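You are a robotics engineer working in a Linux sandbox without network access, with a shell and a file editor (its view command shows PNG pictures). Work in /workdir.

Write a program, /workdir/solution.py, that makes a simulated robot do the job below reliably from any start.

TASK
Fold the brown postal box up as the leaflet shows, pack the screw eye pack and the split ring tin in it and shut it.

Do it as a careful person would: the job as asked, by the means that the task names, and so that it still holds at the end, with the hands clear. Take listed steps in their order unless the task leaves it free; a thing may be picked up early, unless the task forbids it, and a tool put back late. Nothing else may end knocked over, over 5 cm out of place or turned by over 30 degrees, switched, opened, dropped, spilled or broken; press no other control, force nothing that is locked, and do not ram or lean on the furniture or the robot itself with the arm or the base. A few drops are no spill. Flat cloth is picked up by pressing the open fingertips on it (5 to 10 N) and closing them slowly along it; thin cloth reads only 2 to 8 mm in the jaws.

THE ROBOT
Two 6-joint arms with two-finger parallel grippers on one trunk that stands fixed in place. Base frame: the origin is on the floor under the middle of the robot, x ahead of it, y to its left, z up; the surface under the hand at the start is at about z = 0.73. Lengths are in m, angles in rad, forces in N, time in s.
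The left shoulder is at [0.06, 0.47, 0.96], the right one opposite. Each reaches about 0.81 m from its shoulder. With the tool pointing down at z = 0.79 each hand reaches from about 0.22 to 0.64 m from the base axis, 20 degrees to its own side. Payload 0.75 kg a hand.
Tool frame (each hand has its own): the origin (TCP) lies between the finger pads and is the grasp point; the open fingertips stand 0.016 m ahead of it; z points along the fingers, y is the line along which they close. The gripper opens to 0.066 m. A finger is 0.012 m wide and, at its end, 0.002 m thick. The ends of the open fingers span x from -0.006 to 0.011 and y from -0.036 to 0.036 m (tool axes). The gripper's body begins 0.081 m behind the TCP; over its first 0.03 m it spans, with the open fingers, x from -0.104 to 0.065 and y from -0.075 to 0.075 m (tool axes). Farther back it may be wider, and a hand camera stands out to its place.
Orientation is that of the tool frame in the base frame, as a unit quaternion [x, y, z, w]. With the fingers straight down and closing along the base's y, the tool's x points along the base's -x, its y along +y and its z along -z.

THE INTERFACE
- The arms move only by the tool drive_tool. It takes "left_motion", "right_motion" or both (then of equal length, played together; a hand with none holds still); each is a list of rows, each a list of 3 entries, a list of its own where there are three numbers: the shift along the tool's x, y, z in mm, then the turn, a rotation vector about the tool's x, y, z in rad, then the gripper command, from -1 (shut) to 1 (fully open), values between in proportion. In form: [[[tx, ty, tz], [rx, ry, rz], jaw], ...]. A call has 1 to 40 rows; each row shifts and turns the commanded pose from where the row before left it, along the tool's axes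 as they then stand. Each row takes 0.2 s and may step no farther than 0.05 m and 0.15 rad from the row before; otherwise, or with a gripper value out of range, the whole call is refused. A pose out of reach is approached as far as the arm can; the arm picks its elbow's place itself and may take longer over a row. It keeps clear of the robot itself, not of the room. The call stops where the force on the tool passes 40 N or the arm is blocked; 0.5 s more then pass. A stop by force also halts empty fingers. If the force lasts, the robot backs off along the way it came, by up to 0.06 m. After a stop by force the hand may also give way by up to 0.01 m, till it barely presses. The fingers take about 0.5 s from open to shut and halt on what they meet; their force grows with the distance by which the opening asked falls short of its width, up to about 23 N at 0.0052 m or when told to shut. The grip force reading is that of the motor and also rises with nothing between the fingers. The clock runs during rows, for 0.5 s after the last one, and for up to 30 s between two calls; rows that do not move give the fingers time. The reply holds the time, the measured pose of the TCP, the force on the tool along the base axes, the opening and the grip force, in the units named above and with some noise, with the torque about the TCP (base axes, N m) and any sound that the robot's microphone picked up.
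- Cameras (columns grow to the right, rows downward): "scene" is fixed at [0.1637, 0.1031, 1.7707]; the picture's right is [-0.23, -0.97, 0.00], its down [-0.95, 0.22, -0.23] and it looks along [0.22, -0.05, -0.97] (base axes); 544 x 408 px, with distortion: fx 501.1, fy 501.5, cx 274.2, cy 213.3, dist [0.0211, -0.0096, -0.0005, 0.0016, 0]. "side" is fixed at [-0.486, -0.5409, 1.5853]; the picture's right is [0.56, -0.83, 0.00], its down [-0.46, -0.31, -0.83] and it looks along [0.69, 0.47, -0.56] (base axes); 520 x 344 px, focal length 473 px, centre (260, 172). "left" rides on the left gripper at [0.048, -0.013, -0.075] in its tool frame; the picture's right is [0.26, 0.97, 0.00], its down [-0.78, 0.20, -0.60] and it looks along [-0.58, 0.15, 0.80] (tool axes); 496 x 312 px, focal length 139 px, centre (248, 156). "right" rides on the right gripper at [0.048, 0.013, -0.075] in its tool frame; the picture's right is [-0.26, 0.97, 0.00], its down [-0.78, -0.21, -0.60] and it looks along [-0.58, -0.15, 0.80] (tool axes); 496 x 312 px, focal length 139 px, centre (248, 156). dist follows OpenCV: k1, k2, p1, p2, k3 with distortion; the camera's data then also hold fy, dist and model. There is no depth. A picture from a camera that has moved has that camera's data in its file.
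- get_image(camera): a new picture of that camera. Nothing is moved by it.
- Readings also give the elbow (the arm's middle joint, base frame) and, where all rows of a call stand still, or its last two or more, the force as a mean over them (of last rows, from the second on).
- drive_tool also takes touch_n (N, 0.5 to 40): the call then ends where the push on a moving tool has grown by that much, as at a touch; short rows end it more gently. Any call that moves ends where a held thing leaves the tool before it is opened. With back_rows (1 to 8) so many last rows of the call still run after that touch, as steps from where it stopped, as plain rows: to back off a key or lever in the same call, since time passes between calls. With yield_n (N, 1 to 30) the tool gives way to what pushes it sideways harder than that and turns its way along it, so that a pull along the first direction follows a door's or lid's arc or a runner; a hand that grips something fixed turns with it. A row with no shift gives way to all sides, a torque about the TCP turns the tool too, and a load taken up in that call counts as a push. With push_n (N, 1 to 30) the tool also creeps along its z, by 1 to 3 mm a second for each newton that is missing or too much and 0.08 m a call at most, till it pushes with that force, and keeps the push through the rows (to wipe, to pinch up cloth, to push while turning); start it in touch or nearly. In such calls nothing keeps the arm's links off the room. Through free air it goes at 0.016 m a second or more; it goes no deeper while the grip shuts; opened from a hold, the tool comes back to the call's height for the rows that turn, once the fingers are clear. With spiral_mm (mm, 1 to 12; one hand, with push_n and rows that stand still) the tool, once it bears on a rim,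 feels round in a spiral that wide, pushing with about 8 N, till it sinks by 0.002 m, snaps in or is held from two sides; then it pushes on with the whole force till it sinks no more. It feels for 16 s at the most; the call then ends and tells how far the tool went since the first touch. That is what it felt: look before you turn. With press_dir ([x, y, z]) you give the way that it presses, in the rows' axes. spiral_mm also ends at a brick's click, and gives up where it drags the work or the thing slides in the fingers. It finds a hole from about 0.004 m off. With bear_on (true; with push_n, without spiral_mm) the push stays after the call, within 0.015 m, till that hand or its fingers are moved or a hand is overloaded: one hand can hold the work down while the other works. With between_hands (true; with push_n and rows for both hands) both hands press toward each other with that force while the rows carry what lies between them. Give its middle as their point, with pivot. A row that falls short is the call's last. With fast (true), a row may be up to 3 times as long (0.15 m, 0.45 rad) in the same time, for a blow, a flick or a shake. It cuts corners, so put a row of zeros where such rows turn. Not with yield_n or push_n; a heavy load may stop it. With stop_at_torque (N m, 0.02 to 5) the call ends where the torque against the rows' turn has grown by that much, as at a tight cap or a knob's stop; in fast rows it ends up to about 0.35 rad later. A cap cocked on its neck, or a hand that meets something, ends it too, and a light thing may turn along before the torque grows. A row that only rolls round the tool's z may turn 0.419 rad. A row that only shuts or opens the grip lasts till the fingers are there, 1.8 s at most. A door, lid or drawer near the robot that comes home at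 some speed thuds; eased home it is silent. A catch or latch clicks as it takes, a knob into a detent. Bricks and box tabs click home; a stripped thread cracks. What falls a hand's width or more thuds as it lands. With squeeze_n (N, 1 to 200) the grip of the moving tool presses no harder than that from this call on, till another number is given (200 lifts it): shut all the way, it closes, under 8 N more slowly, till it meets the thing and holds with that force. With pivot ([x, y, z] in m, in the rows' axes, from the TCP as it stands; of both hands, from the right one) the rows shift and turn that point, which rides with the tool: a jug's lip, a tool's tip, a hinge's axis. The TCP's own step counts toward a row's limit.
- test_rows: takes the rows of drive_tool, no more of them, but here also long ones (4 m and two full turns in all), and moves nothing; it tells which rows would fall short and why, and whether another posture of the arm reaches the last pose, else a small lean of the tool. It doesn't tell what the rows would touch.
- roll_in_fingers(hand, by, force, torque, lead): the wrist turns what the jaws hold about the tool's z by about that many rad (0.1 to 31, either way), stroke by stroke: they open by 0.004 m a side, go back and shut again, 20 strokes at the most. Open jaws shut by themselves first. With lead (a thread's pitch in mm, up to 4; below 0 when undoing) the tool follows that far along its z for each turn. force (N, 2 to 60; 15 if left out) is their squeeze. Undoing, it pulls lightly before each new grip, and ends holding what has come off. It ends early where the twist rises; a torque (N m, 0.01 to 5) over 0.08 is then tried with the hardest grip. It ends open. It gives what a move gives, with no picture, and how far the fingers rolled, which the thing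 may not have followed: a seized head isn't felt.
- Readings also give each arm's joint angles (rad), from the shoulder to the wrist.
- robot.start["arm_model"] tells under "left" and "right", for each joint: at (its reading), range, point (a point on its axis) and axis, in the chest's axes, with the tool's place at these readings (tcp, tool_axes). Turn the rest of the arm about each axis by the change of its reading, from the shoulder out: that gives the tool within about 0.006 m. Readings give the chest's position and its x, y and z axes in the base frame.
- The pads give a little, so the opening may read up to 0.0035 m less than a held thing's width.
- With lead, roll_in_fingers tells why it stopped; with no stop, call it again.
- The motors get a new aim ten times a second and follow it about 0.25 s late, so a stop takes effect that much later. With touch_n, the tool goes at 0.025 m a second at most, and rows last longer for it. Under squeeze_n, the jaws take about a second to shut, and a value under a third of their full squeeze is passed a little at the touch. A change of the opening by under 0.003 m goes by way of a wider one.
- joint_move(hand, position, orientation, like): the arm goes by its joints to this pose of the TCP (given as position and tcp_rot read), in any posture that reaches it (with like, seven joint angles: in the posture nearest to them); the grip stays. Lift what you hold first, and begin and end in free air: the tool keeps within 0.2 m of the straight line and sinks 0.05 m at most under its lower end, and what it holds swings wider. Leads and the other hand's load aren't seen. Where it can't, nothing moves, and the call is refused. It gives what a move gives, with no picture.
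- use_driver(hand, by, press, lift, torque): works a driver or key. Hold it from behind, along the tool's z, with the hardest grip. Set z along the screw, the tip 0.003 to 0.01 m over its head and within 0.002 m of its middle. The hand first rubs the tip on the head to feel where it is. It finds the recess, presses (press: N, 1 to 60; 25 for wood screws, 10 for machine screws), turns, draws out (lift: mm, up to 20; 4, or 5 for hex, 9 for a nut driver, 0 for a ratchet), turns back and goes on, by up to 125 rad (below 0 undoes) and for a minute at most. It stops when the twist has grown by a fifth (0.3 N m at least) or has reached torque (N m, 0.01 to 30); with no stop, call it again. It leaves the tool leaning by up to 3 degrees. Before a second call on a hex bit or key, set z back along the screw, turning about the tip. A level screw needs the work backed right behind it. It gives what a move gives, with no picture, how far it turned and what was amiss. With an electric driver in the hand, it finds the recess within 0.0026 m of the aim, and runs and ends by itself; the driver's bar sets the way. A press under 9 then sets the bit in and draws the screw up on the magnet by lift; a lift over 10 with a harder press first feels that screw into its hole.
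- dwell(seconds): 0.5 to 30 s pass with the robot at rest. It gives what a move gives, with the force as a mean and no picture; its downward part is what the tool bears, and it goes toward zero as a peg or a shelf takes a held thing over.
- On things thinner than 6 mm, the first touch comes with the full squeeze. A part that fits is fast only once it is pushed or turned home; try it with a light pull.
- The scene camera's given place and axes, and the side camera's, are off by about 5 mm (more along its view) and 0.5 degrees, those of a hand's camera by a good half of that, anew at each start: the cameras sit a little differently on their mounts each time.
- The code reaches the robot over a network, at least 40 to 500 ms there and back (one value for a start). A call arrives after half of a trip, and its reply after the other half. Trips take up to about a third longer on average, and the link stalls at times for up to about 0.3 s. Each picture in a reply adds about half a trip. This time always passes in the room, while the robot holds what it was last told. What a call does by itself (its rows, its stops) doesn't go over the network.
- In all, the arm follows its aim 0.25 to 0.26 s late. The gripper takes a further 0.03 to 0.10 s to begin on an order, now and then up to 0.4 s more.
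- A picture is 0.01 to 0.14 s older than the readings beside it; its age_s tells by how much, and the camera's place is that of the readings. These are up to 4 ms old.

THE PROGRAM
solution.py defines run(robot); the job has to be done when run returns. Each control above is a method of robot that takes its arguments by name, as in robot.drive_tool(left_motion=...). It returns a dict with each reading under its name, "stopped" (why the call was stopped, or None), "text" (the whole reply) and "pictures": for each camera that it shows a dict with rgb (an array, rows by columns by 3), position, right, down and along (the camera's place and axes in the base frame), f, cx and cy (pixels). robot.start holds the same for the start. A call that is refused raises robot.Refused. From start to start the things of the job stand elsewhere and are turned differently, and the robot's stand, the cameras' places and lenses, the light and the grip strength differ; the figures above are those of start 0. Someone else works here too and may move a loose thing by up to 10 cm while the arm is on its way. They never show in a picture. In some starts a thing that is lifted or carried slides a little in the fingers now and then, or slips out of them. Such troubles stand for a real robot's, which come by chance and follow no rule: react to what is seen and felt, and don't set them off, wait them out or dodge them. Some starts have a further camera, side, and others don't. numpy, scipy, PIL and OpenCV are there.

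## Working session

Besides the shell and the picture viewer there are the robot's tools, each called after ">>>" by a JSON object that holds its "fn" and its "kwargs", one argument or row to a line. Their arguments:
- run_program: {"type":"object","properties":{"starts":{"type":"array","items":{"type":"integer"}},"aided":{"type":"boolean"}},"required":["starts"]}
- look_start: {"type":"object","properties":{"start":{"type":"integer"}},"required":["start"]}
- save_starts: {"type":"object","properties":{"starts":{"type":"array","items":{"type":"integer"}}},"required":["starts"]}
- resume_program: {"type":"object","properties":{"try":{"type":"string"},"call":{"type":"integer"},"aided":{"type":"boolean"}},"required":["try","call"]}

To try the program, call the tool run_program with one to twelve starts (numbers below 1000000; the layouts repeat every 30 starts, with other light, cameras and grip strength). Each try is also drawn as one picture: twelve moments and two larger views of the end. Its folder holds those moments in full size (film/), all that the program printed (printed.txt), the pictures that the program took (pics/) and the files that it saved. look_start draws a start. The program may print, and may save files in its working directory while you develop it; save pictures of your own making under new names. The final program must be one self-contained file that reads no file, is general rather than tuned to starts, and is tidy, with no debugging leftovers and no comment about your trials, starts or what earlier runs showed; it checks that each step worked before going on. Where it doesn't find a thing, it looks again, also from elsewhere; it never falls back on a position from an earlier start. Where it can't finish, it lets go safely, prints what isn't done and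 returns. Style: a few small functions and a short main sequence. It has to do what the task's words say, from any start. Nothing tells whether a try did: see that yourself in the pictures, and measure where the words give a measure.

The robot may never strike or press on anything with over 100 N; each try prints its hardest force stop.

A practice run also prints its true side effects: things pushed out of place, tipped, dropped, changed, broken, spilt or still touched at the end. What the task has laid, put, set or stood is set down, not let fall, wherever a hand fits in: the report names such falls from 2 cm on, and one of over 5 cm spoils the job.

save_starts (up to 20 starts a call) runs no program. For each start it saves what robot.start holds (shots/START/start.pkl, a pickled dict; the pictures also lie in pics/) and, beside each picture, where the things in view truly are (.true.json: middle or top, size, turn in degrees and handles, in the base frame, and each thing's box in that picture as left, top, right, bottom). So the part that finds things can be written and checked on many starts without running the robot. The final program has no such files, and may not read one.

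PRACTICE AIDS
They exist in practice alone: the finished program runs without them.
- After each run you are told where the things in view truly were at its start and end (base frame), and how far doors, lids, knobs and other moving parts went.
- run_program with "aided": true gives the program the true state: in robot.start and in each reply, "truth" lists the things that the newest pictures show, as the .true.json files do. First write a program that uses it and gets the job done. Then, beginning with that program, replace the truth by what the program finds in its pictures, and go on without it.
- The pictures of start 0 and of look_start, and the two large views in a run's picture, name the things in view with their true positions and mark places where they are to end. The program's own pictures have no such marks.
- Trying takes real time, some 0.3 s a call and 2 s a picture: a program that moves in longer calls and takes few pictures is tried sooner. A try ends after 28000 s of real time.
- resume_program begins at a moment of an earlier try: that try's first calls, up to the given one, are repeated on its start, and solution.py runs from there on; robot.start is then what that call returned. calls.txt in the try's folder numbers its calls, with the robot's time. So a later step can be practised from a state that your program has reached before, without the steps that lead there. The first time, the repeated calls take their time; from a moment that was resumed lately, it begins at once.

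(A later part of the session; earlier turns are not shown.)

>>> {"fn": "run_program", "kwargs": {
  "starts": [30,31,32,34,35,36,37,39,40,41,44,58],
  "aided": true
}}

```text
start 30: the program ran to its end; ended at 898 s after 471 calls; force stops 0; side effects: none; picture: runs/065_start30/film.png
truly, at the start (base frame, m): brown postal box middle [0.361, 0.002, 0.731], turned 156.0 degrees; screw eye pack middle [0.524, 0.358, 0.738], turned -108.0 degrees; brown postal box inside top [0.36, 0.0, 0.733], turned 156.0 degrees; split ring tin middle [0.426, -0.312, 0.738], turned 93.0 degrees; brown postal box back wall middle [0.321, -0.086, 0.731], turned to -0.0 degrees (shut 90.0, open 0.0); brown postal box lid middle [0.284, -0.169, 0.731], turned to -0.0 degrees (shut 90.0, open 0.0); brown postal box left back ear middle [0.438, -0.134, 0.731], turned to 0.0 degrees (shut 90.0, open 0.0); brown postal box left lid wing middle [0.387, -0.218, 0.731], turned to 0.0 degrees (shut 90.0, open 0.0); brown postal box right front ear middle [0.284, 0.138, 0.731], turned to -0.0 degrees (shut 90.0, open 0.0); brown postal box left side middle [0.476, -0.05, 0.731], turned to -0.0 degrees (shut 90.0, open 0.0); brown postal box right back ear middle [0.208, -0.031, 0.731], turned to 0.0 degrees (shut 90.0, open 0.0); brown postal box right lid wing middle [0.179, -0.125, 0.731], turned to 0.0 degrees (shut 90.0, open 0.0); brown postal box wall top middle [0.414, 0.12, 0.731], turned to -0.0 degrees (shut 90.0, open 0.0); brown postal box front wall middle [0.4, 0.09, 0.731], turned to -0.0 degrees (shut 90.0, open 0.0); brown postal box lid flap middle [0.249, -0.248, 0.731], turned to -0.0 degrees (shut 90.0, open 0.0); brown postal box inner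 wall middle [0.427, 0.149, 0.731], turned to -0.0 degrees (shut 90.0, open 0.0)
truly, at the end (base frame, m): brown postal box middle [0.386, 0.006, 0.731], turned -180.0 degrees; screw eye pack middle [0.413, 0.487, 0.738], turned -178.0 degrees; brown postal box inside top [0.386, 0.004, 0.733], turned -180.0 degrees; split ring tin middle [0.425, -0.476, 0.738], turned 61.0 degrees; brown postal box lid flap middle [0.386, -0.268, 0.732], turned to 0.0 degrees (shut 90.0, open 0.0); brown postal box right lid wing middle [0.273, -0.185, 0.732], turned to 0.1 degrees (shut 90.0, open 0.0); brown postal box lid middle [0.386, -0.181, 0.732], turned to -0.1 degrees (shut 90.0, open 0.0); brown postal box inner wall middle [0.386, 0.167, 0.734], turned to -0.5 degrees (shut 90.0, open 0.0); brown postal box wall top middle [0.386, 0.135, 0.734], turned to -0.9 degrees (shut 90.0, open 0.0); brown postal box right front ear middle [0.32, 0.071, 0.76], turned to 86.5 degrees (shut 90.0, open 0.0); brown postal box left lid wing middle [0.5, -0.184, 0.732], turned to 0.1 degrees (shut 90.0, open 0.0); brown postal box front wall middle [0.386, 0.102, 0.733], turned to 2.0 degrees (shut 90.0, open 0.0); brown postal box back wall middle [0.386, -0.09, 0.732], turned to 0.1 degrees (shut 90.0, open 0.0); brown postal box right back ear middle [0.32, -0.059, 0.76], turned to 87.0 degrees (shut 90.0, open 0.0); brown postal box left front ear middle [0.455, 0.071, 0.763], turned to 86.3 degrees (shut 90.0, open 0.0); brown postal box left back ear middle [0.455, -0.06, 0.763], turned to 85.4 degrees (shut 90.0, open 0.0)
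truly, parts that move: brown postal box back wall turns from 90 (shut) to 0 (open) degrees: -0 at the start, -0 to 0.2 on the way, 0.1 at the end; brown postal box lid turns from 90 (shut) to 0 (open) degrees: -0 at the start, -0.2 to -0 on the way, -0.1 at the end; brown postal box left back ear turns from 90 (shut) to 0 (open) degrees: 0 at the start, -26.1 to 155.7 on the way, 85.4 at the end; brown postal box left lid wing turns from 90 (shut) to 0 (open) degrees: 0 at the start, 0 to 0.2 on the way, 0.1 at the end; brown postal box right front ear turns from 90 (shut) to 0 (open) degrees: -0 at the start, -57.2 to 156.5 on the way, 86.5 at the end; brown postal box left side turns from 90 (shut) to 0 (open) degrees: -0 at the start, -0 to 145.9 on the way, 86.1 at the end; brown postal box right back ear turns from 90 (shut) to 0 (open) degrees: 0 at the start, -57.1 to 152 on the way, 87 at the end; brown postal box right lid wing turns from 90 (shut) to 0 (open) degrees: 0 at the start, 0 to 0.1 on the way, 0.1 at the end
failed at 7 the front wall does not come off the table

start 31: the program ran to its end; ended at 886 s after 498 calls; force stops 0; side effects: none; picture: runs/065_start31/film.png
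truly, at the start (base frame, m): brown postal box middle [0.377, 0.07, 0.731], turned 143.0 degrees; screw eye pack middle [0.389, 0.38, 0.738], turned 12.0 degrees; brown postal box inside top [0.376, 0.068, 0.733], turned 143.0 degrees; split ring tin middle [0.36, -0.341, 0.738], turned 138.0 degrees; brown postal box right front ear middle [0.332, 0.219, 0.731], turned to -0.0 degrees (shut 90.0, open 0.0); brown postal box front wall middle [0.435, 0.147, 0.731], turned to -0.0 degrees (shut 90.0, open 0.0); brown postal box left lid wing middle [0.355, -0.151, 0.731], turned to 0.0 degrees (shut 90.0, open 0.0); brown postal box wall top middle [0.454, 0.173, 0.731], turned to -0.0 degrees (shut 90.0, open 0.0); brown postal box lid middle [0.266, -0.081, 0.731], turned to -0.0 degrees (shut 90.0, open 0.0); brown postal box inner wall middle [0.474, 0.199, 0.731], turned to -0.0 degrees (shut 90.0, open 0.0); brown postal box left back ear middle [0.423, -0.08, 0.731], turned to 0.0 degrees (shut 90.0, open 0.0); brown postal box right side middle [0.276, 0.145, 0.731], turned to -0.0 degrees (shut 90.0, open 0.0); brown postal box back wall middle [0.32, -0.008, 0.731], turned to -0.0 degrees (shut 90.0, open 0.0); brown postal box lid flap middle [0.214, -0.15, 0.731], turned to -0.0 degrees (shut 90.0, open 0.0); brown postal box left side middle [0.479, -0.006, 0.731], turned to -0.0 degrees (shut 90.0, open 0.0); brown postal box right back ear middle [0.221, 0.071, 0.731], turned to 0.0 degrees (shut 90.0, open 0.0)
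truly, at the end (base frame, m): brown postal box middle [0.411, 0.11, 0.732], turned 174.0 degrees; screw eye pack middle [0.42, 0.48, 0.738], turned 2.0 degrees; brown postal box inside top [0.411, 0.108, 0.733], turned 174.0 degrees; split ring tin middle [0.419, -0.481, 0.738], turned 113.0 degrees; brown postal box right front ear middle [0.351, 0.18, 0.761], turned to 89.6 degrees (shut 90.0, open 0.0); brown postal box wall top middle [0.417, 0.173, 0.791], turned to 82.0 degrees (shut 90.0, open 0.0); brown postal box front wall middle [0.418, 0.176, 0.761], turned to 89.6 degrees (shut 90.0, open 0.0); brown postal box inner wall middle [0.417, 0.169, 0.762], turned to 97.2 degrees (shut 90.0, open 0.0); brown postal box lid flap middle [0.384, -0.163, 0.732], turned to 0.1 degrees (shut 90.0, open 0.0); brown postal box right side middle [0.315, 0.119, 0.761], turned to 90.1 degrees (shut 90.0, open 0.0); brown postal box left front ear middle [0.484, 0.166, 0.761], turned to 89.6 degrees (shut 90.0, open 0.0); brown postal box right back ear middle [0.338, 0.051, 0.761], turned to 85.9 degrees (shut 90.0, open 0.0); brown postal box right lid wing middle [0.279, -0.068, 0.732], turned to 0.2 degrees (shut 90.0, open 0.0); brown postal box lid middle [0.392, -0.077, 0.731], turned to 0.0 degrees (shut 90.0, open 0.0); brown postal box left side middle [0.507, 0.1, 0.761], turned to 89.3 degrees (shut 90.0, open 0.0); brown postal box left lid wing middle [0.505, -0.091, 0.732], turned to 0.2 degrees (shut 90.0, open 0.0)
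truly, parts that move: brown postal box right front ear turns from 90 (shut) to 0 (open) degrees: -0 at the start, -70.7 to 153.4 on the way, 89.6 at the end; brown postal box front wall turns from 90 (shut) to 0 (open) degrees: -0 at the start, -0.1 to 90.4 on the way, 89.6 at the end; brown postal box left lid wing turns from 90 (shut) to 0 (open) degrees: 0 at the start, 0 to 0.3 on the way, 0.2 at the end; brown postal box wall top turns from 90 (shut) to 0 (open) degrees: -0 at the start, -0.4 to 98.1 on the way, 82 at the end; brown postal box lid turns from 90 (shut) to 0 (open) degrees: -0 at the start, -0.3 to 0.1 on the way, 0 at the end; brown postal box inner wall turns from 90 (shut) to 0 (open) degrees: -0 at the start, -0.5 to 103.6 on the way, 97.2 at the end; brown postal box left back ear turns from 90 (shut) to 0 (open) degrees: 0 at the start, -35 to 154.4 on the way, 85.3 at the end; brown postal box right side turns from 90 (shut) to 0 (open) degrees: -0 at the start, -0 to 158.8 on the way, 90.1 at the end
failed at 9 the box does not slide into place

start 32: the program ran to its end; ended at 1570 s after 708 calls; force stops 0; side effects: none; picture: runs/065_start32/film.png
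truly, at the start (base frame, m): brown postal box middle [0.422, 0.003, 0.731], turned -169.0 degrees; screw eye pack middle [0.512, 0.301, 0.738], turned 114.0 degrees; brown postal box inside top [0.422, 0.002, 0.733], turned -169.0 degrees; split ring tin middle [0.315, -0.342, 0.738], turned -164.0 degrees; brown postal box inner wall middle [0.39, 0.162, 0.731], turned to -0.0 degrees (shut 90.0, open 0.0); brown postal box wall top middle [0.397, 0.13, 0.731], turned to -0.0 degrees (shut 90.0, open 0.0); brown postal box front wall middle [0.403, 0.098, 0.731], turned to -0.0 degrees (shut 90.0, open 0.0); brown postal box right front ear middle [0.28, 0.07, 0.731], turned to -0.0 degrees (shut 90.0, open 0.0); brown postal box left front ear middle [0.527, 0.119, 0.731], turned to -0.0 degrees (shut 90.0, open 0.0); brown postal box right back ear middle [0.317, -0.112, 0.731], turned to 0.0 degrees (shut 90.0, open 0.0); brown postal box right lid wing middle [0.348, -0.205, 0.731], turned to 0.0 degrees (shut 90.0, open 0.0); brown postal box right side middle [0.298, -0.021, 0.731], turned to -0.0 degrees (shut 90.0, open 0.0); brown postal box back wall middle [0.441, -0.091, 0.731], turned to -0.0 degrees (shut 90.0, open 0.0); brown postal box left side middle [0.546, 0.028, 0.731], turned to -0.0 degrees (shut 90.0, open 0.0); brown postal box lid middle [0.459, -0.18, 0.731], turned to -0.0 degrees (shut 90.0, open 0.0); brown postal box lid flap middle [0.476, -0.265, 0.731], turned to -0.0 degrees (shut 90.0, open 0.0)
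truly, at the end (base frame, m): brown postal box middle [0.401, 0.107, 0.732], turned 176.0 degrees; screw eye pack middle [0.43, 0.48, 0.738], turned -177.0 degrees; brown postal box inside top [0.401, 0.105, 0.733], turned 176.0 degrees; split ring tin middle [0.42, -0.486, 0.738], turned 167.0 degrees; brown postal box wall top middle [0.406, 0.17, 0.791], turned to 86.9 degrees (shut 90.0, open 0.0); brown postal box front wall middle [0.406, 0.174, 0.761], turned to 89.5 degrees (shut 90.0, open 0.0); brown postal box inner wall middle [0.406, 0.167, 0.762], turned to 92.4 degrees (shut 90.0, open 0.0); brown postal box lid flap middle [0.382, -0.166, 0.732], turned to 0.0 degrees (shut 90.0, open 0.0); brown postal box right side middle [0.305, 0.114, 0.761], turned to 90.7 degrees (shut 90.0, open 0.0); brown postal box left front ear middle [0.473, 0.166, 0.761], turned to 89.6 degrees (shut 90.0, open 0.0); brown postal box right lid wing middle [0.274, -0.075, 0.732], turned to 0.3 degrees (shut 90.0, open 0.0); brown postal box lid middle [0.388, -0.08, 0.731], turned to 0.0 degrees (shut 90.0, open 0.0); brown postal box right back ear middle [0.33, 0.048, 0.761], turned to 87.5 degrees (shut 90.0, open 0.0); brown postal box left side middle [0.498, 0.1, 0.761], turned to 89.7 degrees (shut 90.0, open 0.0); brown postal box left lid wing middle [0.501, -0.091, 0.732], turned to 0.2 degrees (shut 90.0, open 0.0); brown postal box left back ear middle [0.464, 0.037, 0.761], turned to 86.3 degrees (shut 90.0, open 0.0)
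truly, parts that move: brown postal box inner wall turns from 90 (shut) to 0 (open) degrees: -0 at the start, -0.3 to 103.8 on the way, 92.4 at the end; brown postal box wall top turns from 90 (shut) to 0 (open) degrees: -0 at the start, -0.3 to 97.2 on the way, 86.9 at the end; brown postal box front wall turns from 90 (shut) to 0 (open) degrees: -0 at the start, -0 to 90.3 on the way, 89.5 at the end; brown postal box right front ear turns from 90 (shut) to 0 (open) degrees: -0 at the start, -63.7 to 156.9 on the way, 89.6 at the end; brown postal box left front ear turns from 90 (shut) to 0 (open) degrees: -0 at the start, -68.8 to 152.3 on the way, 89.6 at the end; brown postal box right back ear turns from 90 (shut) to 0 (open) degrees: 0 at the start, -63.7 to 155.5 on the way, 87.5 at the end; brown postal box right lid wing turns from 90 (shut) to 0 (open) degrees: 0 at the start, 0 to 12.5 on the way, 0.3 at the end; brown postal box right side turns from 90 (shut) to 0 (open) degrees: -0 at the start, -0 to 156.5 on the way, 90.7 at the end
failed at 11 the flap does not come off the table

start 34: the program ran to its end; ended at 861 s after 439 calls; force stops 0; side effects: none; picture: runs/065_start34/film.png
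truly, at the start (base frame, m): brown postal box middle [0.376, 0.018, 0.731], turned 156.0 degrees; screw eye pack middle [0.29, 0.317, 0.738], turned 154.0 degrees; brown postal box inside top [0.376, 0.016, 0.733], turned 156.0 degrees; split ring tin middle [0.355, -0.351, 0.738], turned 132.0 degrees; brown postal box left lid wing middle [0.401, -0.203, 0.731], turned to 0.0 degrees (shut 90.0, open 0.0); brown postal box left back ear middle [0.453, -0.119, 0.731], turned to 0.0 degrees (shut 90.0, open 0.0); brown postal box lid middle [0.299, -0.153, 0.731], turned to -0.0 degrees (shut 90.0, open 0.0); brown postal box lid flap middle [0.263, -0.232, 0.731], turned to -0.0 degrees (shut 90.0, open 0.0); brown postal box back wall middle [0.336, -0.07, 0.731], turned to -0.0 degrees (shut 90.0, open 0.0); brown postal box right front ear middle [0.3, 0.154, 0.731], turned to -0.0 degrees (shut 90.0, open 0.0); brown postal box left side middle [0.491, -0.035, 0.731], turned to -0.0 degrees (shut 90.0, open 0.0); brown postal box right side middle [0.261, 0.07, 0.731], turned to -0.0 degrees (shut 90.0, open 0.0); brown postal box front wall middle [0.416, 0.105, 0.731], turned to -0.0 degrees (shut 90.0, open 0.0); brown postal box wall top middle [0.43, 0.135, 0.731], turned to -0.0 degrees (shut 90.0, open 0.0); brown postal box inner wall middle [0.443, 0.165, 0.731], turned to -0.0 degrees (shut 90.0, open 0.0); brown postal box right lid wing middle [0.194, -0.109, 0.731], turned to 0.0 degrees (shut 90.0, open 0.0)
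truly, at the end (base frame, m): brown postal box middle [0.424, 0.101, 0.731], turned 175.0 degrees; screw eye pack middle [0.424, 0.484, 0.738], turned -179.0 degrees; brown postal box inside top [0.424, 0.099, 0.733], turned 175.0 degrees; split ring tin middle [0.42, -0.483, 0.738], turned 108.0 degrees; brown postal box right front ear middle [0.364, 0.17, 0.76], turned to 89.6 degrees (shut 90.0, open 0.0); brown postal box wall top middle [0.43, 0.164, 0.791], turned to 88.2 degrees (shut 90.0, open 0.0); brown postal box front wall middle [0.43, 0.168, 0.761], turned to 89.5 degrees (shut 90.0, open 0.0); brown postal box lid flap middle [0.399, -0.171, 0.732], turned to 0.0 degrees (shut 90.0, open 0.0); brown postal box inner wall middle [0.429, 0.161, 0.762], turned to 91.1 degrees (shut 90.0, open 0.0); brown postal box right side middle [0.329, 0.11, 0.761], turned to 91.2 degrees (shut 90.0, open 0.0); brown postal box left front ear middle [0.497, 0.158, 0.761], turned to 89.6 degrees (shut 90.0, open 0.0); brown postal box right lid wing middle [0.294, -0.078, 0.732], turned to 0.2 degrees (shut 90.0, open 0.0); brown postal box lid middle [0.407, -0.085, 0.732], turned to 0.0 degrees (shut 90.0, open 0.0); brown postal box right back ear middle [0.352, 0.042, 0.76], turned to 86.4 degrees (shut 90.0, open 0.0); brown postal box left side middle [0.52, 0.092, 0.761], turned to 90.0 degrees (shut 90.0, open 0.0); brown postal box left lid wing middle [0.52, -0.099, 0.732], turned to 0.1 degrees (shut 90.0, open 0.0)
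truly, parts that move: brown postal box left lid wing turns from 90 (shut) to 0 (open) degrees: 0 at the start, 0 to 0.2 on the way, 0.1 at the end; brown postal box left back ear turns from 90 (shut) to 0 (open) degrees: 0 at the start, -69.3 to 155.7 on the way, 87.7 at the end; brown postal box lid turns from 90 (shut) to 0 (open) degrees: -0 at the start, -0.3 to 0.2 on the way, 0 at the end; brown postal box lid flap turns from 90 (shut) to 0 (open) degrees: -0 at the start, -0 to 0.1 on the way, 0 at the end; brown postal box back wall turns from 90 (shut) to 0 (open) degrees: -0 at the start, -0.3 to 2.4 on the way, 0 at the end; brown postal box right front ear turns from 90 (shut) to 0 (open) degrees: -0 at the start, -69.7 to 156.6 on the way, 89.6 at the end; brown postal box left side turns from 90 (shut) to 0 (open) degrees: -0 at the start, -0 to 158.6 on the way, 90 at the end; brown postal box right side turns from 90 (shut) to 0 (open) degrees: -0 at the start, -0 to 158.7 on the way, 91.2 at the end
failed at 9 the box does not slide into place

start 35: the program ran to its end; ended at 865 s after 458 calls; force stops 0; side effects: none; picture: runs/065_start35/film.png
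truly, at the start (base frame, m): brown postal box middle [0.357, 0.07, 0.731], turned 168.0 degrees; screw eye pack middle [0.509, 0.51, 0.738], turned 95.0 degrees; brown postal box inside top [0.357, 0.068, 0.733], turned 168.0 degrees; split ring tin middle [0.528, -0.2, 0.738], turned -164.0 degrees; brown postal box back wall middle [0.338, -0.025, 0.731], turned to -0.0 degrees (shut 90.0, open 0.0); brown postal box lid middle [0.319, -0.114, 0.731], turned to -0.0 degrees (shut 90.0, open 0.0); brown postal box left back ear middle [0.462, -0.047, 0.731], turned to 0.0 degrees (shut 90.0, open 0.0); brown postal box left lid wing middle [0.43, -0.14, 0.731], turned to 0.0 degrees (shut 90.0, open 0.0); brown postal box right back ear middle [0.215, 0.005, 0.731], turned to 0.0 degrees (shut 90.0, open 0.0); brown postal box right lid wing middle [0.207, -0.094, 0.731], turned to 0.0 degrees (shut 90.0, open 0.0); brown postal box left side middle [0.481, 0.044, 0.731], turned to -0.0 degrees (shut 90.0, open 0.0); brown postal box lid flap middle [0.301, -0.198, 0.731], turned to -0.0 degrees (shut 90.0, open 0.0); brown postal box right side middle [0.234, 0.095, 0.731], turned to -0.0 degrees (shut 90.0, open 0.0); brown postal box inner wall middle [0.39, 0.228, 0.731], turned to -0.0 degrees (shut 90.0, open 0.0); brown postal box wall top middle [0.384, 0.196, 0.731], turned to -0.0 degrees (shut 90.0, open 0.0); brown postal box front wall middle [0.377, 0.164, 0.731], turned to -0.0 degrees (shut 90.0, open 0.0)
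truly, at the end (base frame, m): brown postal box middle [0.41, 0.109, 0.732], turned 175.0 degrees; screw eye pack middle [0.509, 0.51, 0.738], turned 95.0 degrees; brown postal box inside top [0.41, 0.107, 0.733], turned 175.0 degrees; split ring tin middle [0.416, -0.481, 0.738], turned 164.0 degrees; brown postal box right front ear middle [0.349, 0.178, 0.761], turned to 89.6 degrees (shut 90.0, open 0.0); brown postal box wall top middle [0.416, 0.172, 0.791], turned to 84.8 degrees (shut 90.0, open 0.0); brown postal box front wall middle [0.416, 0.175, 0.761], turned to 89.5 degrees (shut 90.0, open 0.0); brown postal box inner wall middle [0.416, 0.168, 0.762], turned to 94.5 degrees (shut 90.0, open 0.0); brown postal box right side middle [0.314, 0.117, 0.761], turned to 89.9 degrees (shut 90.0, open 0.0); brown postal box lid flap middle [0.385, -0.164, 0.732], turned to 0.1 degrees (shut 90.0, open 0.0); brown postal box left front ear middle [0.483, 0.166, 0.761], turned to 89.6 degrees (shut 90.0, open 0.0); brown postal box right back ear middle [0.337, 0.05, 0.761], turned to 86.9 degrees (shut 90.0, open 0.0); brown postal box right lid wing middle [0.28, -0.071, 0.732], turned to 0.1 degrees (shut 90.0, open 0.0); brown postal box lid middle [0.393, -0.078, 0.731], turned to 0.0 degrees (shut 90.0, open 0.0); brown postal box left side middle [0.506, 0.1, 0.761], turned to 89.9 degrees (shut 90.0, open 0.0); brown postal box left lid wing middle [0.506, -0.091, 0.732], turned to 0.2 degrees (shut 90.0, open 0.0)
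truly, parts that move: brown postal box back wall turns from 90 (shut) to 0 (open) degrees: -0 at the start, -0.1 to 2.5 on the way, -0 at the end; brown postal box lid turns from 90 (shut) to 0 (open) degrees: -0 at the start, -0.2 to -0 on the way, 0 at the end; brown postal box left back ear turns from 90 (shut) to 0 (open) degrees: 0 at the start, -68.9 to 154.2 on the way, 86.8 at the end; brown postal box left lid wing turns from 90 (shut) to 0 (open) degrees: 0 at the start, 0 to 0.2 on the way, 0.2 at the end; brown postal box right back ear turns from 90 (shut) to 0 (open) degrees: 0 at the start, -68.6 to 155.7 on the way, 86.9 at the end; brown postal box right lid wing turns from 90 (shut) to 0 (open) degrees: 0 at the start, 0 to 0.2 on the way, 0.1 at the end; brown postal box left side turns from 90 (shut) to 0 (open) degrees: -0 at the start, -0 to 158.6 on the way, 89.9 at the end; brown postal box lid flap turns from 90 (shut) to 0 (open) degrees: -0 at the start, -0 to 0.1 on the way, 0.1 at the end
failed at 9 the near wing stands at 14 degrees

start 36: the program ran to its end; ended at 488 s after 224 calls; force stops 0; side effects: none; picture: runs/065_start36/film.png
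truly, at the start (base frame, m): brown postal box middle [0.445, 0.043, 0.731], turned -177.0 degrees; screw eye pack middle [0.575, 0.325, 0.738], turned 117.0 degrees; brown postal box inside top [0.445, 0.041, 0.733], turned -177.0 degrees; split ring tin middle [0.596, -0.471, 0.738], turned -129.0 degrees; brown postal box right front ear middle [0.314, 0.128, 0.731], turned to -0.0 degrees (shut 90.0, open 0.0); brown postal box right side middle [0.319, 0.035, 0.731], turned to -0.0 degrees (shut 90.0, open 0.0); brown postal box right lid wing middle [0.343, -0.154, 0.731], turned to 0.0 degrees (shut 90.0, open 0.0); brown postal box front wall middle [0.439, 0.139, 0.731], turned to -0.0 degrees (shut 90.0, open 0.0); brown postal box right back ear middle [0.325, -0.057, 0.731], turned to 0.0 degrees (shut 90.0, open 0.0); brown postal box wall top middle [0.437, 0.172, 0.731], turned to -0.0 degrees (shut 90.0, open 0.0); brown postal box inner wall middle [0.436, 0.204, 0.731], turned to -0.0 degrees (shut 90.0, open 0.0); brown postal box lid middle [0.457, -0.144, 0.731], turned to -0.0 degrees (shut 90.0, open 0.0); brown postal box back wall middle [0.451, -0.053, 0.731], turned to -0.0 degrees (shut 90.0, open 0.0); brown postal box lid flap middle [0.462, -0.23, 0.731], turned to -0.0 degrees (shut 90.0, open 0.0); brown postal box left front ear middle [0.565, 0.143, 0.731], turned to -0.0 degrees (shut 90.0, open 0.0); brown postal box left side middle [0.571, 0.05, 0.731], turned to -0.0 degrees (shut 90.0, open 0.0)
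truly, at the end (base frame, m): brown postal box middle [0.423, 0.005, 0.731], turned 175.0 degrees; screw eye pack middle [0.418, 0.481, 0.738], turned 179.0 degrees; brown postal box inside top [0.422, 0.003, 0.733], turned 175.0 degrees; split ring tin middle [0.596, -0.471, 0.738], turned -129.0 degrees; brown postal box lid flap middle [0.397, -0.267, 0.732], turned to 0.1 degrees (shut 90.0, open 0.0); brown postal box right lid wing middle [0.292, -0.174, 0.732], turned to 0.2 degrees (shut 90.0, open 0.0); brown postal box lid middle [0.405, -0.181, 0.732], turned to -0.1 degrees (shut 90.0, open 0.0); brown postal box inner wall middle [0.438, 0.166, 0.732], turned to 0.2 degrees (shut 90.0, open 0.0); brown postal box right front ear middle [0.306, 0.109, 0.732], turned to 0.5 degrees (shut 90.0, open 0.0); brown postal box wall top middle [0.435, 0.134, 0.732], turned to 0.2 degrees (shut 90.0, open 0.0); brown postal box left lid wing middle [0.518, -0.195, 0.732], turned to 0.1 degrees (shut 90.0, open 0.0); brown postal box right back ear middle [0.288, -0.075, 0.732], turned to 0.1 degrees (shut 90.0, open 0.0); brown postal box back wall middle [0.414, -0.091, 0.732], turned to 0.0 degrees (shut 90.0, open 0.0); brown postal box front wall middle [0.432, 0.101, 0.732], turned to 0.4 degrees (shut 90.0, open 0.0); brown postal box left back ear middle [0.527, -0.093, 0.761], turned to -34.9 degrees (shut 90.0, open 0.0); brown postal box right side middle [0.297, 0.017, 0.732], turned to 0.2 degrees (shut 90.0, open 0.0)
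truly, parts that move: brown postal box right front ear turns from 90 (shut) to 0 (open) degrees: -0 at the start, -0 to 0.6 on the way, 0.5 at the end; brown postal box right side turns from 90 (shut) to 0 (open) degrees: -0 at the start, -0 to 1.3 on the way, 0.2 at the end; brown postal box right lid wing turns from 90 (shut) to 0 (open) degrees: 0 at the start, 0 to 0.2 on the way, 0.2 at the end; brown postal box front wall turns from 90 (shut) to 0 (open) degrees: -0 at the start, -0.1 to 0.7 on the way, 0.4 at the end; brown postal box right back ear turns from 90 (shut) to 0 (open) degrees: 0 at the start, 0 to 0.1 on the way, 0.1 at the end; brown postal box wall top turns from 90 (shut) to 0 (open) degrees: -0 at the start, -0.2 to 0.3 on the way, 0.2 at the end; brown postal box inner wall turns from 90 (shut) to 0 (open) degrees: -0 at the start, -0 to 0.3 on the way, 0.2 at the end; brown postal box lid turns from 90 (shut) to 0 (open) degrees: -0 at the start, -0.2 to -0 on the way, -0.1 at the end
failed at 4 the near side does not come off the table

start 37: the program ran to its end; ended at 479 s after 242 calls; force stops 0; side effects: none; picture: runs/065_start37/film.png
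truly, at the start (base frame, m): brown postal box middle [0.466, 0.082, 0.731], turned 153.0 degrees; screw eye pack middle [0.556, 0.329, 0.738], turned -127.0 degrees; brown postal box inside top [0.465, 0.081, 0.733], turned 153.0 degrees; split ring tin middle [0.505, -0.369, 0.738], turned -57.0 degrees; brown postal box lid middle [0.382, -0.086, 0.731], turned to -0.0 degrees (shut 90.0, open 0.0); brown postal box lid flap middle [0.344, -0.163, 0.731], turned to -0.0 degrees (shut 90.0, open 0.0); brown postal box left lid wing middle [0.483, -0.139, 0.731], turned to 0.0 degrees (shut 90.0, open 0.0); brown postal box back wall middle [0.423, -0.004, 0.731], turned to -0.0 degrees (shut 90.0, open 0.0); brown postal box right front ear middle [0.394, 0.221, 0.731], turned to -0.0 degrees (shut 90.0, open 0.0); brown postal box right side middle [0.353, 0.138, 0.731], turned to -0.0 degrees (shut 90.0, open 0.0); brown postal box right lid wing middle [0.279, -0.038, 0.731], turned to 0.0 degrees (shut 90.0, open 0.0); brown postal box left back ear middle [0.537, -0.057, 0.731], turned to 0.0 degrees (shut 90.0, open 0.0); brown postal box front wall middle [0.509, 0.168, 0.731], turned to -0.0 degrees (shut 90.0, open 0.0); brown postal box right back ear middle [0.312, 0.055, 0.731], turned to 0.0 degrees (shut 90.0, open 0.0); brown postal box wall top middle [0.523, 0.198, 0.731], turned to -0.0 degrees (shut 90.0, open 0.0); brown postal box inner wall middle [0.538, 0.227, 0.731], turned to -0.0 degrees (shut 90.0, open 0.0)
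truly, at the end (base frame, m): brown postal box middle [0.423, 0.0, 0.731], turned 174.0 degrees; screw eye pack middle [0.424, 0.48, 0.738], turned -177.0 degrees; brown postal box inside top [0.422, -0.002, 0.733], turned 174.0 degrees; split ring tin middle [0.42, -0.482, 0.738], turned -72.0 degrees; brown postal box lid flap middle [0.396, -0.272, 0.732], turned to 0.1 degrees (shut 90.0, open 0.0); brown postal box right lid wing middle [0.291, -0.179, 0.732], turned to 0.1 degrees (shut 90.0, open 0.0); brown postal box lid middle [0.404, -0.186, 0.732], turned to -0.1 degrees (shut 90.0, open 0.0); brown postal box inner wall middle [0.438, 0.161, 0.732], turned to 0.0 degrees (shut 90.0, open 0.0); brown postal box right front ear middle [0.306, 0.104, 0.732], turned to 0.2 degrees (shut 90.0, open 0.0); brown postal box wall top middle [0.435, 0.129, 0.732], turned to 0.2 degrees (shut 90.0, open 0.0); brown postal box left lid wing middle [0.517, -0.2, 0.732], turned to 0.1 degrees (shut 90.0, open 0.0); brown postal box right back ear middle [0.288, -0.08, 0.732], turned to 0.1 degrees (shut 90.0, open 0.0); brown postal box back wall middle [0.413, -0.096, 0.732], turned to 0.0 degrees (shut 90.0, open 0.0); brown postal box front wall middle [0.432, 0.096, 0.732], turned to 0.0 degrees (shut 90.0, open 0.0); brown postal box left back ear middle [0.527, -0.098, 0.761], turned to -35.4 degrees (shut 90.0, open 0.0); brown postal box right side middle [0.297, 0.012, 0.732], turned to 0.0 degrees (shut 90.0, open 0.0)
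truly, parts that move: brown postal box lid turns from 90 (shut) to 0 (open) degrees: -0 at the start, -0.2 to -0 on the way, -0.1 at the end; brown postal box lid flap turns from 90 (shut) to 0 (open) degrees: -0 at the start, -0 to 0.1 on the way, 0.1 at the end; brown postal box left lid wing turns from 90 (shut) to 0 (open) degrees: 0 at the start, 0 to 0.2 on the way, 0.1 at the end; brown postal box back wall turns from 90 (shut) to 0 (open) degrees: -0 at the start, -0 to 0.2 on the way, 0 at the end; brown postal box right front ear turns from 90 (shut) to 0 (open) degrees: -0 at the start, -0 to 0.2 on the way, 0.2 at the end; brown postal box right side turns from 90 (shut) to 0 (open) degrees: -0 at the start, -0 to 0.4 on the way, 0 at the end; brown postal box right lid wing turns from 90 (shut) to 0 (open) degrees: 0 at the start, 0 to 0.2 on the way, 0.1 at the end; brown postal box left back ear turns from 90 (shut) to 0 (open) degrees: 0 at the start, -72.3 to 0 on the way, -35.4 at the end
failed at 4 the near side does not come off the table

start 39: the program ran to its end; ended at 1044 s after 459 calls; force stops 0; side effects: none; picture: runs/065_start39/film.png
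truly, at the start (base frame, m): brown postal box middle [0.456, 0.118, 0.731], turned 165.0 degrees; screw eye pack middle [0.575, 0.368, 0.738], turned 87.0 degrees; brown postal box inside top [0.455, 0.117, 0.733], turned 165.0 degrees; split ring tin middle [0.418, -0.327, 0.738], turned 156.0 degrees; brown postal box right side middle [0.334, 0.151, 0.731], turned to -0.0 degrees (shut 90.0, open 0.0); brown postal box right front ear middle [0.358, 0.24, 0.731], turned to -0.0 degrees (shut 90.0, open 0.0); brown postal box front wall middle [0.48, 0.211, 0.731], turned to -0.0 degrees (shut 90.0, open 0.0); brown postal box wall top middle [0.489, 0.243, 0.731], turned to 0.0 degrees (shut 90.0, open 0.0); brown postal box right back ear middle [0.31, 0.061, 0.731], turned to 0.0 degrees (shut 90.0, open 0.0); brown postal box inner wall middle [0.497, 0.274, 0.731], turned to 0.0 degrees (shut 90.0, open 0.0); brown postal box back wall middle [0.431, 0.025, 0.731], turned to -0.0 degrees (shut 90.0, open 0.0); brown postal box right lid wing middle [0.297, -0.036, 0.731], turned to 0.0 degrees (shut 90.0, open 0.0); brown postal box left side middle [0.577, 0.086, 0.731], turned to -0.0 degrees (shut 90.0, open 0.0); brown postal box left front ear middle [0.601, 0.175, 0.731], turned to -0.0 degrees (shut 90.0, open 0.0); brown postal box lid middle [0.407, -0.063, 0.731], turned to -0.0 degrees (shut 90.0, open 0.0); brown postal box lid flap middle [0.385, -0.146, 0.731], turned to -0.0 degrees (shut 90.0, open 0.0)
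truly, at the end (base frame, m): brown postal box middle [0.357, 0.006, 0.731], turned -178.0 degrees; screw eye pack middle [0.391, 0.007, 0.741], turned 93.0 degrees; brown postal box inside top [0.357, 0.004, 0.733], turned -178.0 degrees; brown postal box wall top middle [0.356, 0.069, 0.791], turned to 88.4 degrees (shut 90.0, open 0.0); brown postal box front wall middle [0.355, 0.073, 0.761], turned to 89.5 degrees (shut 90.0, open 0.0); brown postal box right front ear middle [0.288, 0.067, 0.761], turned to 89.6 degrees (shut 90.0, open 0.0); brown postal box inner wall middle [0.356, 0.066, 0.762], turned to 90.9 degrees (shut 90.0, open 0.0); brown postal box right back ear middle [0.292, -0.059, 0.761], turned to 89.5 degrees (shut 90.0, open 0.0); brown postal box lid flap middle [0.356, 0.061, 0.759], turned to 84.8 degrees (shut 90.0, open 0.0); brown postal box back wall middle [0.359, -0.062, 0.761], turned to 88.0 degrees (shut 90.0, open 0.0); brown postal box left front ear middle [0.423, 0.071, 0.761], turned to 89.6 degrees (shut 90.0, open 0.0); brown postal box left back ear middle [0.426, -0.056, 0.761], turned to 89.5 degrees (shut 90.0, open 0.0); brown postal box lid middle [0.358, -0.001, 0.787], turned to 95.0 degrees (shut 90.0, open 0.0); brown postal box right lid wing middle [0.267, -0.002, 0.765], turned to 94.3 degrees (shut 90.0, open 0.0); brown postal box right side middle [0.261, 0.003, 0.761], turned to 89.8 degrees (shut 90.0, open 0.0); brown postal box left side middle [0.454, 0.009, 0.761], turned to 89.8 degrees (shut 90.0, open 0.0)
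truly, parts that move: brown postal box right side turns from 90 (shut) to 0 (open) degrees: -0 at the start, -0 to 157.5 on the way, 89.8 at the end; brown postal box right front ear turns from 90 (shut) to 0 (open) degrees: -0 at the start, -65.7 to 153.7 on the way, 89.6 at the end; brown postal box front wall turns from 90 (shut) to 0 (open) degrees: -0 at the start, -0 to 90.4 on the way, 89.5 at the end; brown postal box wall top turns from 90 (shut) to 0 (open) degrees: 0 at the start, -0.4 to 97.9 on the way, 88.4 at the end; brown postal box right back ear turns from 90 (shut) to 0 (open) degrees: 0 at the start, -65.6 to 155.9 on the way, 89.5 at the end; brown postal box inner wall turns from 90 (shut) to 0 (open) degrees: 0 at the start, -0.4 to 103 on the way, 90.9 at the end; brown postal box back wall turns from 90 (shut) to 0 (open) degrees: -0 at the start, -0.1 to 90.4 on the way, 88 at the end; brown postal box right lid wing turns from 90 (shut) to 0 (open) degrees: 0 at the start, 0 to 166.3 on the way, 94.3 at the end
done

start 40: the program ran to its end; ended at 660 s after 389 calls; force stops 0; side effects: none; picture: runs/065_start40/film.png
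truly, at the start (base frame, m): brown postal box middle [0.409, 0.073, 0.731], turned 163.0 degrees; screw eye pack middle [0.305, 0.428, 0.738], turned 178.0 degrees; brown postal box inside top [0.409, 0.071, 0.733], turned 163.0 degrees; split ring tin middle [0.472, -0.349, 0.738], turned -176.0 degrees; brown postal box inner wall middle [0.455, 0.228, 0.731], turned to -0.0 degrees (shut 90.0, open 0.0); brown postal box wall top middle [0.446, 0.197, 0.731], turned to -0.0 degrees (shut 90.0, open 0.0); brown postal box front wall middle [0.437, 0.165, 0.731], turned to -0.0 degrees (shut 90.0, open 0.0); brown postal box lid middle [0.356, -0.107, 0.731], turned to -0.0 degrees (shut 90.0, open 0.0); brown postal box right front ear middle [0.315, 0.198, 0.731], turned to -0.0 degrees (shut 90.0, open 0.0); brown postal box back wall middle [0.382, -0.019, 0.731], turned to -0.0 degrees (shut 90.0, open 0.0); brown postal box right lid wing middle [0.246, -0.077, 0.731], turned to 0.0 degrees (shut 90.0, open 0.0); brown postal box lid flap middle [0.331, -0.189, 0.731], turned to -0.0 degrees (shut 90.0, open 0.0); brown postal box right back ear middle [0.262, 0.02, 0.731], turned to 0.0 degrees (shut 90.0, open 0.0); brown postal box left lid wing middle [0.464, -0.142, 0.731], turned to 0.0 degrees (shut 90.0, open 0.0); brown postal box left back ear middle [0.504, -0.052, 0.731], turned to 0.0 degrees (shut 90.0, open 0.0); brown postal box left front ear middle [0.556, 0.126, 0.731], turned to -0.0 degrees (shut 90.0, open 0.0)
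truly, at the end (base frame, m): brown postal box middle [0.405, -0.007, 0.731], turned 177.0 degrees; screw eye pack middle [0.305, 0.428, 0.738], turned 178.0 degrees; brown postal box inside top [0.405, -0.009, 0.733], turned 177.0 degrees; split ring tin middle [0.409, -0.483, 0.738], turned 169.0 degrees; brown postal box lid flap middle [0.392, -0.28, 0.732], turned to 0.1 degrees (shut 90.0, open 0.0); brown postal box right lid wing middle [0.282, -0.192, 0.732], turned to 0.1 degrees (shut 90.0, open 0.0); brown postal box lid middle [0.396, -0.194, 0.732], turned to -0.1 degrees (shut 90.0, open 0.0); brown postal box inner wall middle [0.413, 0.154, 0.732], turned to 0.0 degrees (shut 90.0, open 0.0); brown postal box wall top middle [0.411, 0.122, 0.732], turned to -0.0 degrees (shut 90.0, open 0.0); brown postal box left lid wing middle [0.509, -0.202, 0.732], turned to 0.2 degrees (shut 90.0, open 0.0); brown postal box right back ear middle [0.275, -0.093, 0.732], turned to 0.1 degrees (shut 90.0, open 0.0); brown postal box right front ear middle [0.283, 0.092, 0.732], turned to 0.0 degrees (shut 90.0, open 0.0); brown postal box back wall middle [0.4, -0.103, 0.732], turned to 0.0 degrees (shut 90.0, open 0.0); brown postal box front wall middle [0.409, 0.089, 0.732], turned to 0.0 degrees (shut 90.0, open 0.0); brown postal box left back ear middle [0.504, -0.104, 0.76], turned to -8.3 degrees (shut 90.0, open 0.0); brown postal box left front ear middle [0.513, 0.08, 0.76], turned to -8.3 degrees (shut 90.0, open 0.0)
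truly, parts that move: brown postal box inner wall turns from 90 (shut) to 0 (open) degrees: -0 at the start, -0 to -0 on the way, 0 at the end; brown postal box wall top turns from 90 (shut) to 0 (open) degrees: -0 at the start, -0 to 0.1 on the way, -0 at the end; brown postal box front wall turns from 90 (shut) to 0 (open) degrees: -0 at the start, -0 to 0.1 on the way, 0 at the end; brown postal box lid turns from 90 (shut) to 0 (open) degrees: -0 at the start, -0.1 to -0 on the way, -0.1 at the end; brown postal box right front ear turns from 90 (shut) to 0 (open) degrees: -0 at the start, -0.1 to 0.1 on the way, 0 at the end; brown postal box back wall turns from 90 (shut) to 0 (open) degrees: -0 at the start, -0 to 0.1 on the way, 0 at the end; brown postal box right lid wing turns from 90 (shut) to 0 (open) degrees: 0 at the start, 0 to 0.1 on the way, 0.1 at the end; brown postal box lid flap turns from 90 (shut) to 0 (open) degrees: -0 at the start, -0 to 0.1 on the way, 0.1 at the end
failed at 4 the near side does not come off the table

start 41: the program ran to its end; ended at 1099 s after 435 calls; force stops 0; side effects: none; picture: runs/065_start41/film.png
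truly, at the start (base frame, m): brown postal box middle [0.427, 0.125, 0.731], turned 162.0 degrees; screw eye pack middle [0.394, 0.385, 0.738], turned -117.0 degrees; brown postal box inside top [0.426, 0.123, 0.733], turned 162.0 degrees; split ring tin middle [0.399, -0.333, 0.738], turned 66.0 degrees; brown postal box right front ear middle [0.336, 0.252, 0.731], turned to -0.0 degrees (shut 90.0, open 0.0); brown postal box lid middle [0.369, -0.054, 0.731], turned to -0.0 degrees (shut 90.0, open 0.0); brown postal box right side middle [0.307, 0.163, 0.731], turned to -0.0 degrees (shut 90.0, open 0.0); brown postal box front wall middle [0.457, 0.216, 0.731], turned to -0.0 degrees (shut 90.0, open 0.0); brown postal box wall top middle [0.467, 0.248, 0.731], turned to 0.0 degrees (shut 90.0, open 0.0); brown postal box back wall middle [0.397, 0.033, 0.731], turned to -0.0 degrees (shut 90.0, open 0.0); brown postal box lid flap middle [0.343, -0.136, 0.731], turned to -0.0 degrees (shut 90.0, open 0.0); brown postal box right lid wing middle [0.26, -0.022, 0.731], turned to 0.0 degrees (shut 90.0, open 0.0); brown postal box inner wall middle [0.477, 0.278, 0.731], turned to 0.0 degrees (shut 90.0, open 0.0); brown postal box left lid wing middle [0.477, -0.091, 0.731], turned to 0.0 degrees (shut 90.0, open 0.0); brown postal box right back ear middle [0.279, 0.075, 0.731], turned to 0.0 degrees (shut 90.0, open 0.0); brown postal box left back ear middle [0.518, -0.002, 0.731], turned to 0.0 degrees (shut 90.0, open 0.0)
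truly, at the end (base frame, m): brown postal box middle [0.371, 0.007, 0.731], turned -180.0 degrees; screw eye pack middle [0.404, 0.008, 0.741], turned 91.0 degrees; brown postal box inside top [0.371, 0.005, 0.733], turned -180.0 degrees; split ring tin middle [0.336, 0.002, 0.741], turned 135.0 degrees; brown postal box wall top middle [0.37, 0.071, 0.791], turned to 88.1 degrees (shut 90.0, open 0.0); brown postal box front wall middle [0.37, 0.074, 0.761], turned to 89.5 degrees (shut 90.0, open 0.0); brown postal box right front ear middle [0.303, 0.07, 0.761], turned to 89.6 degrees (shut 90.0, open 0.0); brown postal box inner wall middle [0.37, 0.067, 0.762], turned to 91.2 degrees (shut 90.0, open 0.0); brown postal box right back ear middle [0.304, -0.057, 0.761], turned to 89.5 degrees (shut 90.0, open 0.0); brown postal box back wall middle [0.371, -0.061, 0.761], turned to 88.0 degrees (shut 90.0, open 0.0); brown postal box lid flap middle [0.37, 0.062, 0.759], turned to 84.8 degrees (shut 90.0, open 0.0); brown postal box left front ear middle [0.437, 0.071, 0.761], turned to 89.6 degrees (shut 90.0, open 0.0); brown postal box left back ear middle [0.438, -0.056, 0.761], turned to 89.5 degrees (shut 90.0, open 0.0); brown postal box lid middle [0.371, 0.0, 0.787], turned to 95.0 degrees (shut 90.0, open 0.0); brown postal box right lid wing middle [0.281, 0.001, 0.766], turned to 96.4 degrees (shut 90.0, open 0.0); brown postal box right side middle [0.274, 0.006, 0.761], turned to 89.8 degrees (shut 90.0, open 0.0)
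truly, parts that move: brown postal box right front ear turns from 90 (shut) to 0 (open) degrees: -0 at the start, -53.7 to 155.3 on the way, 89.6 at the end; brown postal box lid turns from 90 (shut) to 0 (open) degrees: -0 at the start, -0.3 to 95 on the way, 95 at the end; brown postal box right side turns from 90 (shut) to 0 (open) degrees: -0 at the start, -0 to 153.5 on the way, 89.8 at the end; brown postal box front wall turns from 90 (shut) to 0 (open) degrees: -0 at the start, -0 to 90.4 on the way, 89.5 at the end; brown postal box wall top turns from 90 (shut) to 0 (open) degrees: 0 at the start, -0.5 to 97.9 on the way, 88.1 at the end; brown postal box back wall turns from 90 (shut) to 0 (open) degrees: -0 at the start, -0.1 to 90.4 on the way, 88 at the end; brown postal box lid flap turns from 90 (shut) to 0 (open) degrees: -0 at the start, -0 to 114.5 on the way, 84.8 at the end; brown postal box right lid wing turns from 90 (shut) to 0 (open) degrees: 0 at the start, 0 to 167.4 on the way, 96.4 at the end
done

start 44: the program ran to its end; ended at 828 s after 447 calls; force stops 0; side effects: none; picture: runs/065_start44/film.png
truly, at the start (base frame, m): brown postal box middle [0.314, -0.06, 0.731], turned -30.0 degrees; screw eye pack middle [0.464, 0.271, 0.738], turned -25.0 degrees; brown postal box inside top [0.315, -0.059, 0.733], turned -30.0 degrees; split ring tin middle [0.422, -0.434, 0.738], turned 95.0 degrees; brown postal box back wall middle [0.363, 0.023, 0.731], turned to -0.0 degrees (shut 90.0, open 0.0); brown postal box lid middle [0.409, 0.101, 0.731], turned to -0.0 degrees (shut 90.0, open 0.0); brown postal box left back ear middle [0.253, 0.084, 0.731], turned to 0.0 degrees (shut 90.0, open 0.0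); brown postal box left lid wing middle [0.313, 0.161, 0.731], turned to 0.0 degrees (shut 90.0, open 0.0); brown postal box left side middle [0.206, 0.004, 0.731], turned to -0.0 degrees (shut 90.0, open 0.0); brown postal box right back ear middle [0.47, -0.044, 0.731], turned to 0.0 degrees (shut 90.0, open 0.0); brown postal box right lid wing middle [0.509, 0.046, 0.731], turned to 0.0 degrees (shut 90.0, open 0.0); brown postal box lid flap middle [0.453, 0.176, 0.731], turned to -0.0 degrees (shut 90.0, open 0.0); brown postal box right side middle [0.423, -0.124, 0.731], turned to -0.0 degrees (shut 90.0, open 0.0); brown postal box right front ear middle [0.376, -0.204, 0.731], turned to -0.0 degrees (shut 90.0, open 0.0); brown postal box front wall middle [0.266, -0.143, 0.731], turned to -0.0 degrees (shut 90.0, open 0.0); brown postal box wall top middle [0.249, -0.172, 0.731], turned to 0.0 degrees (shut 90.0, open 0.0)
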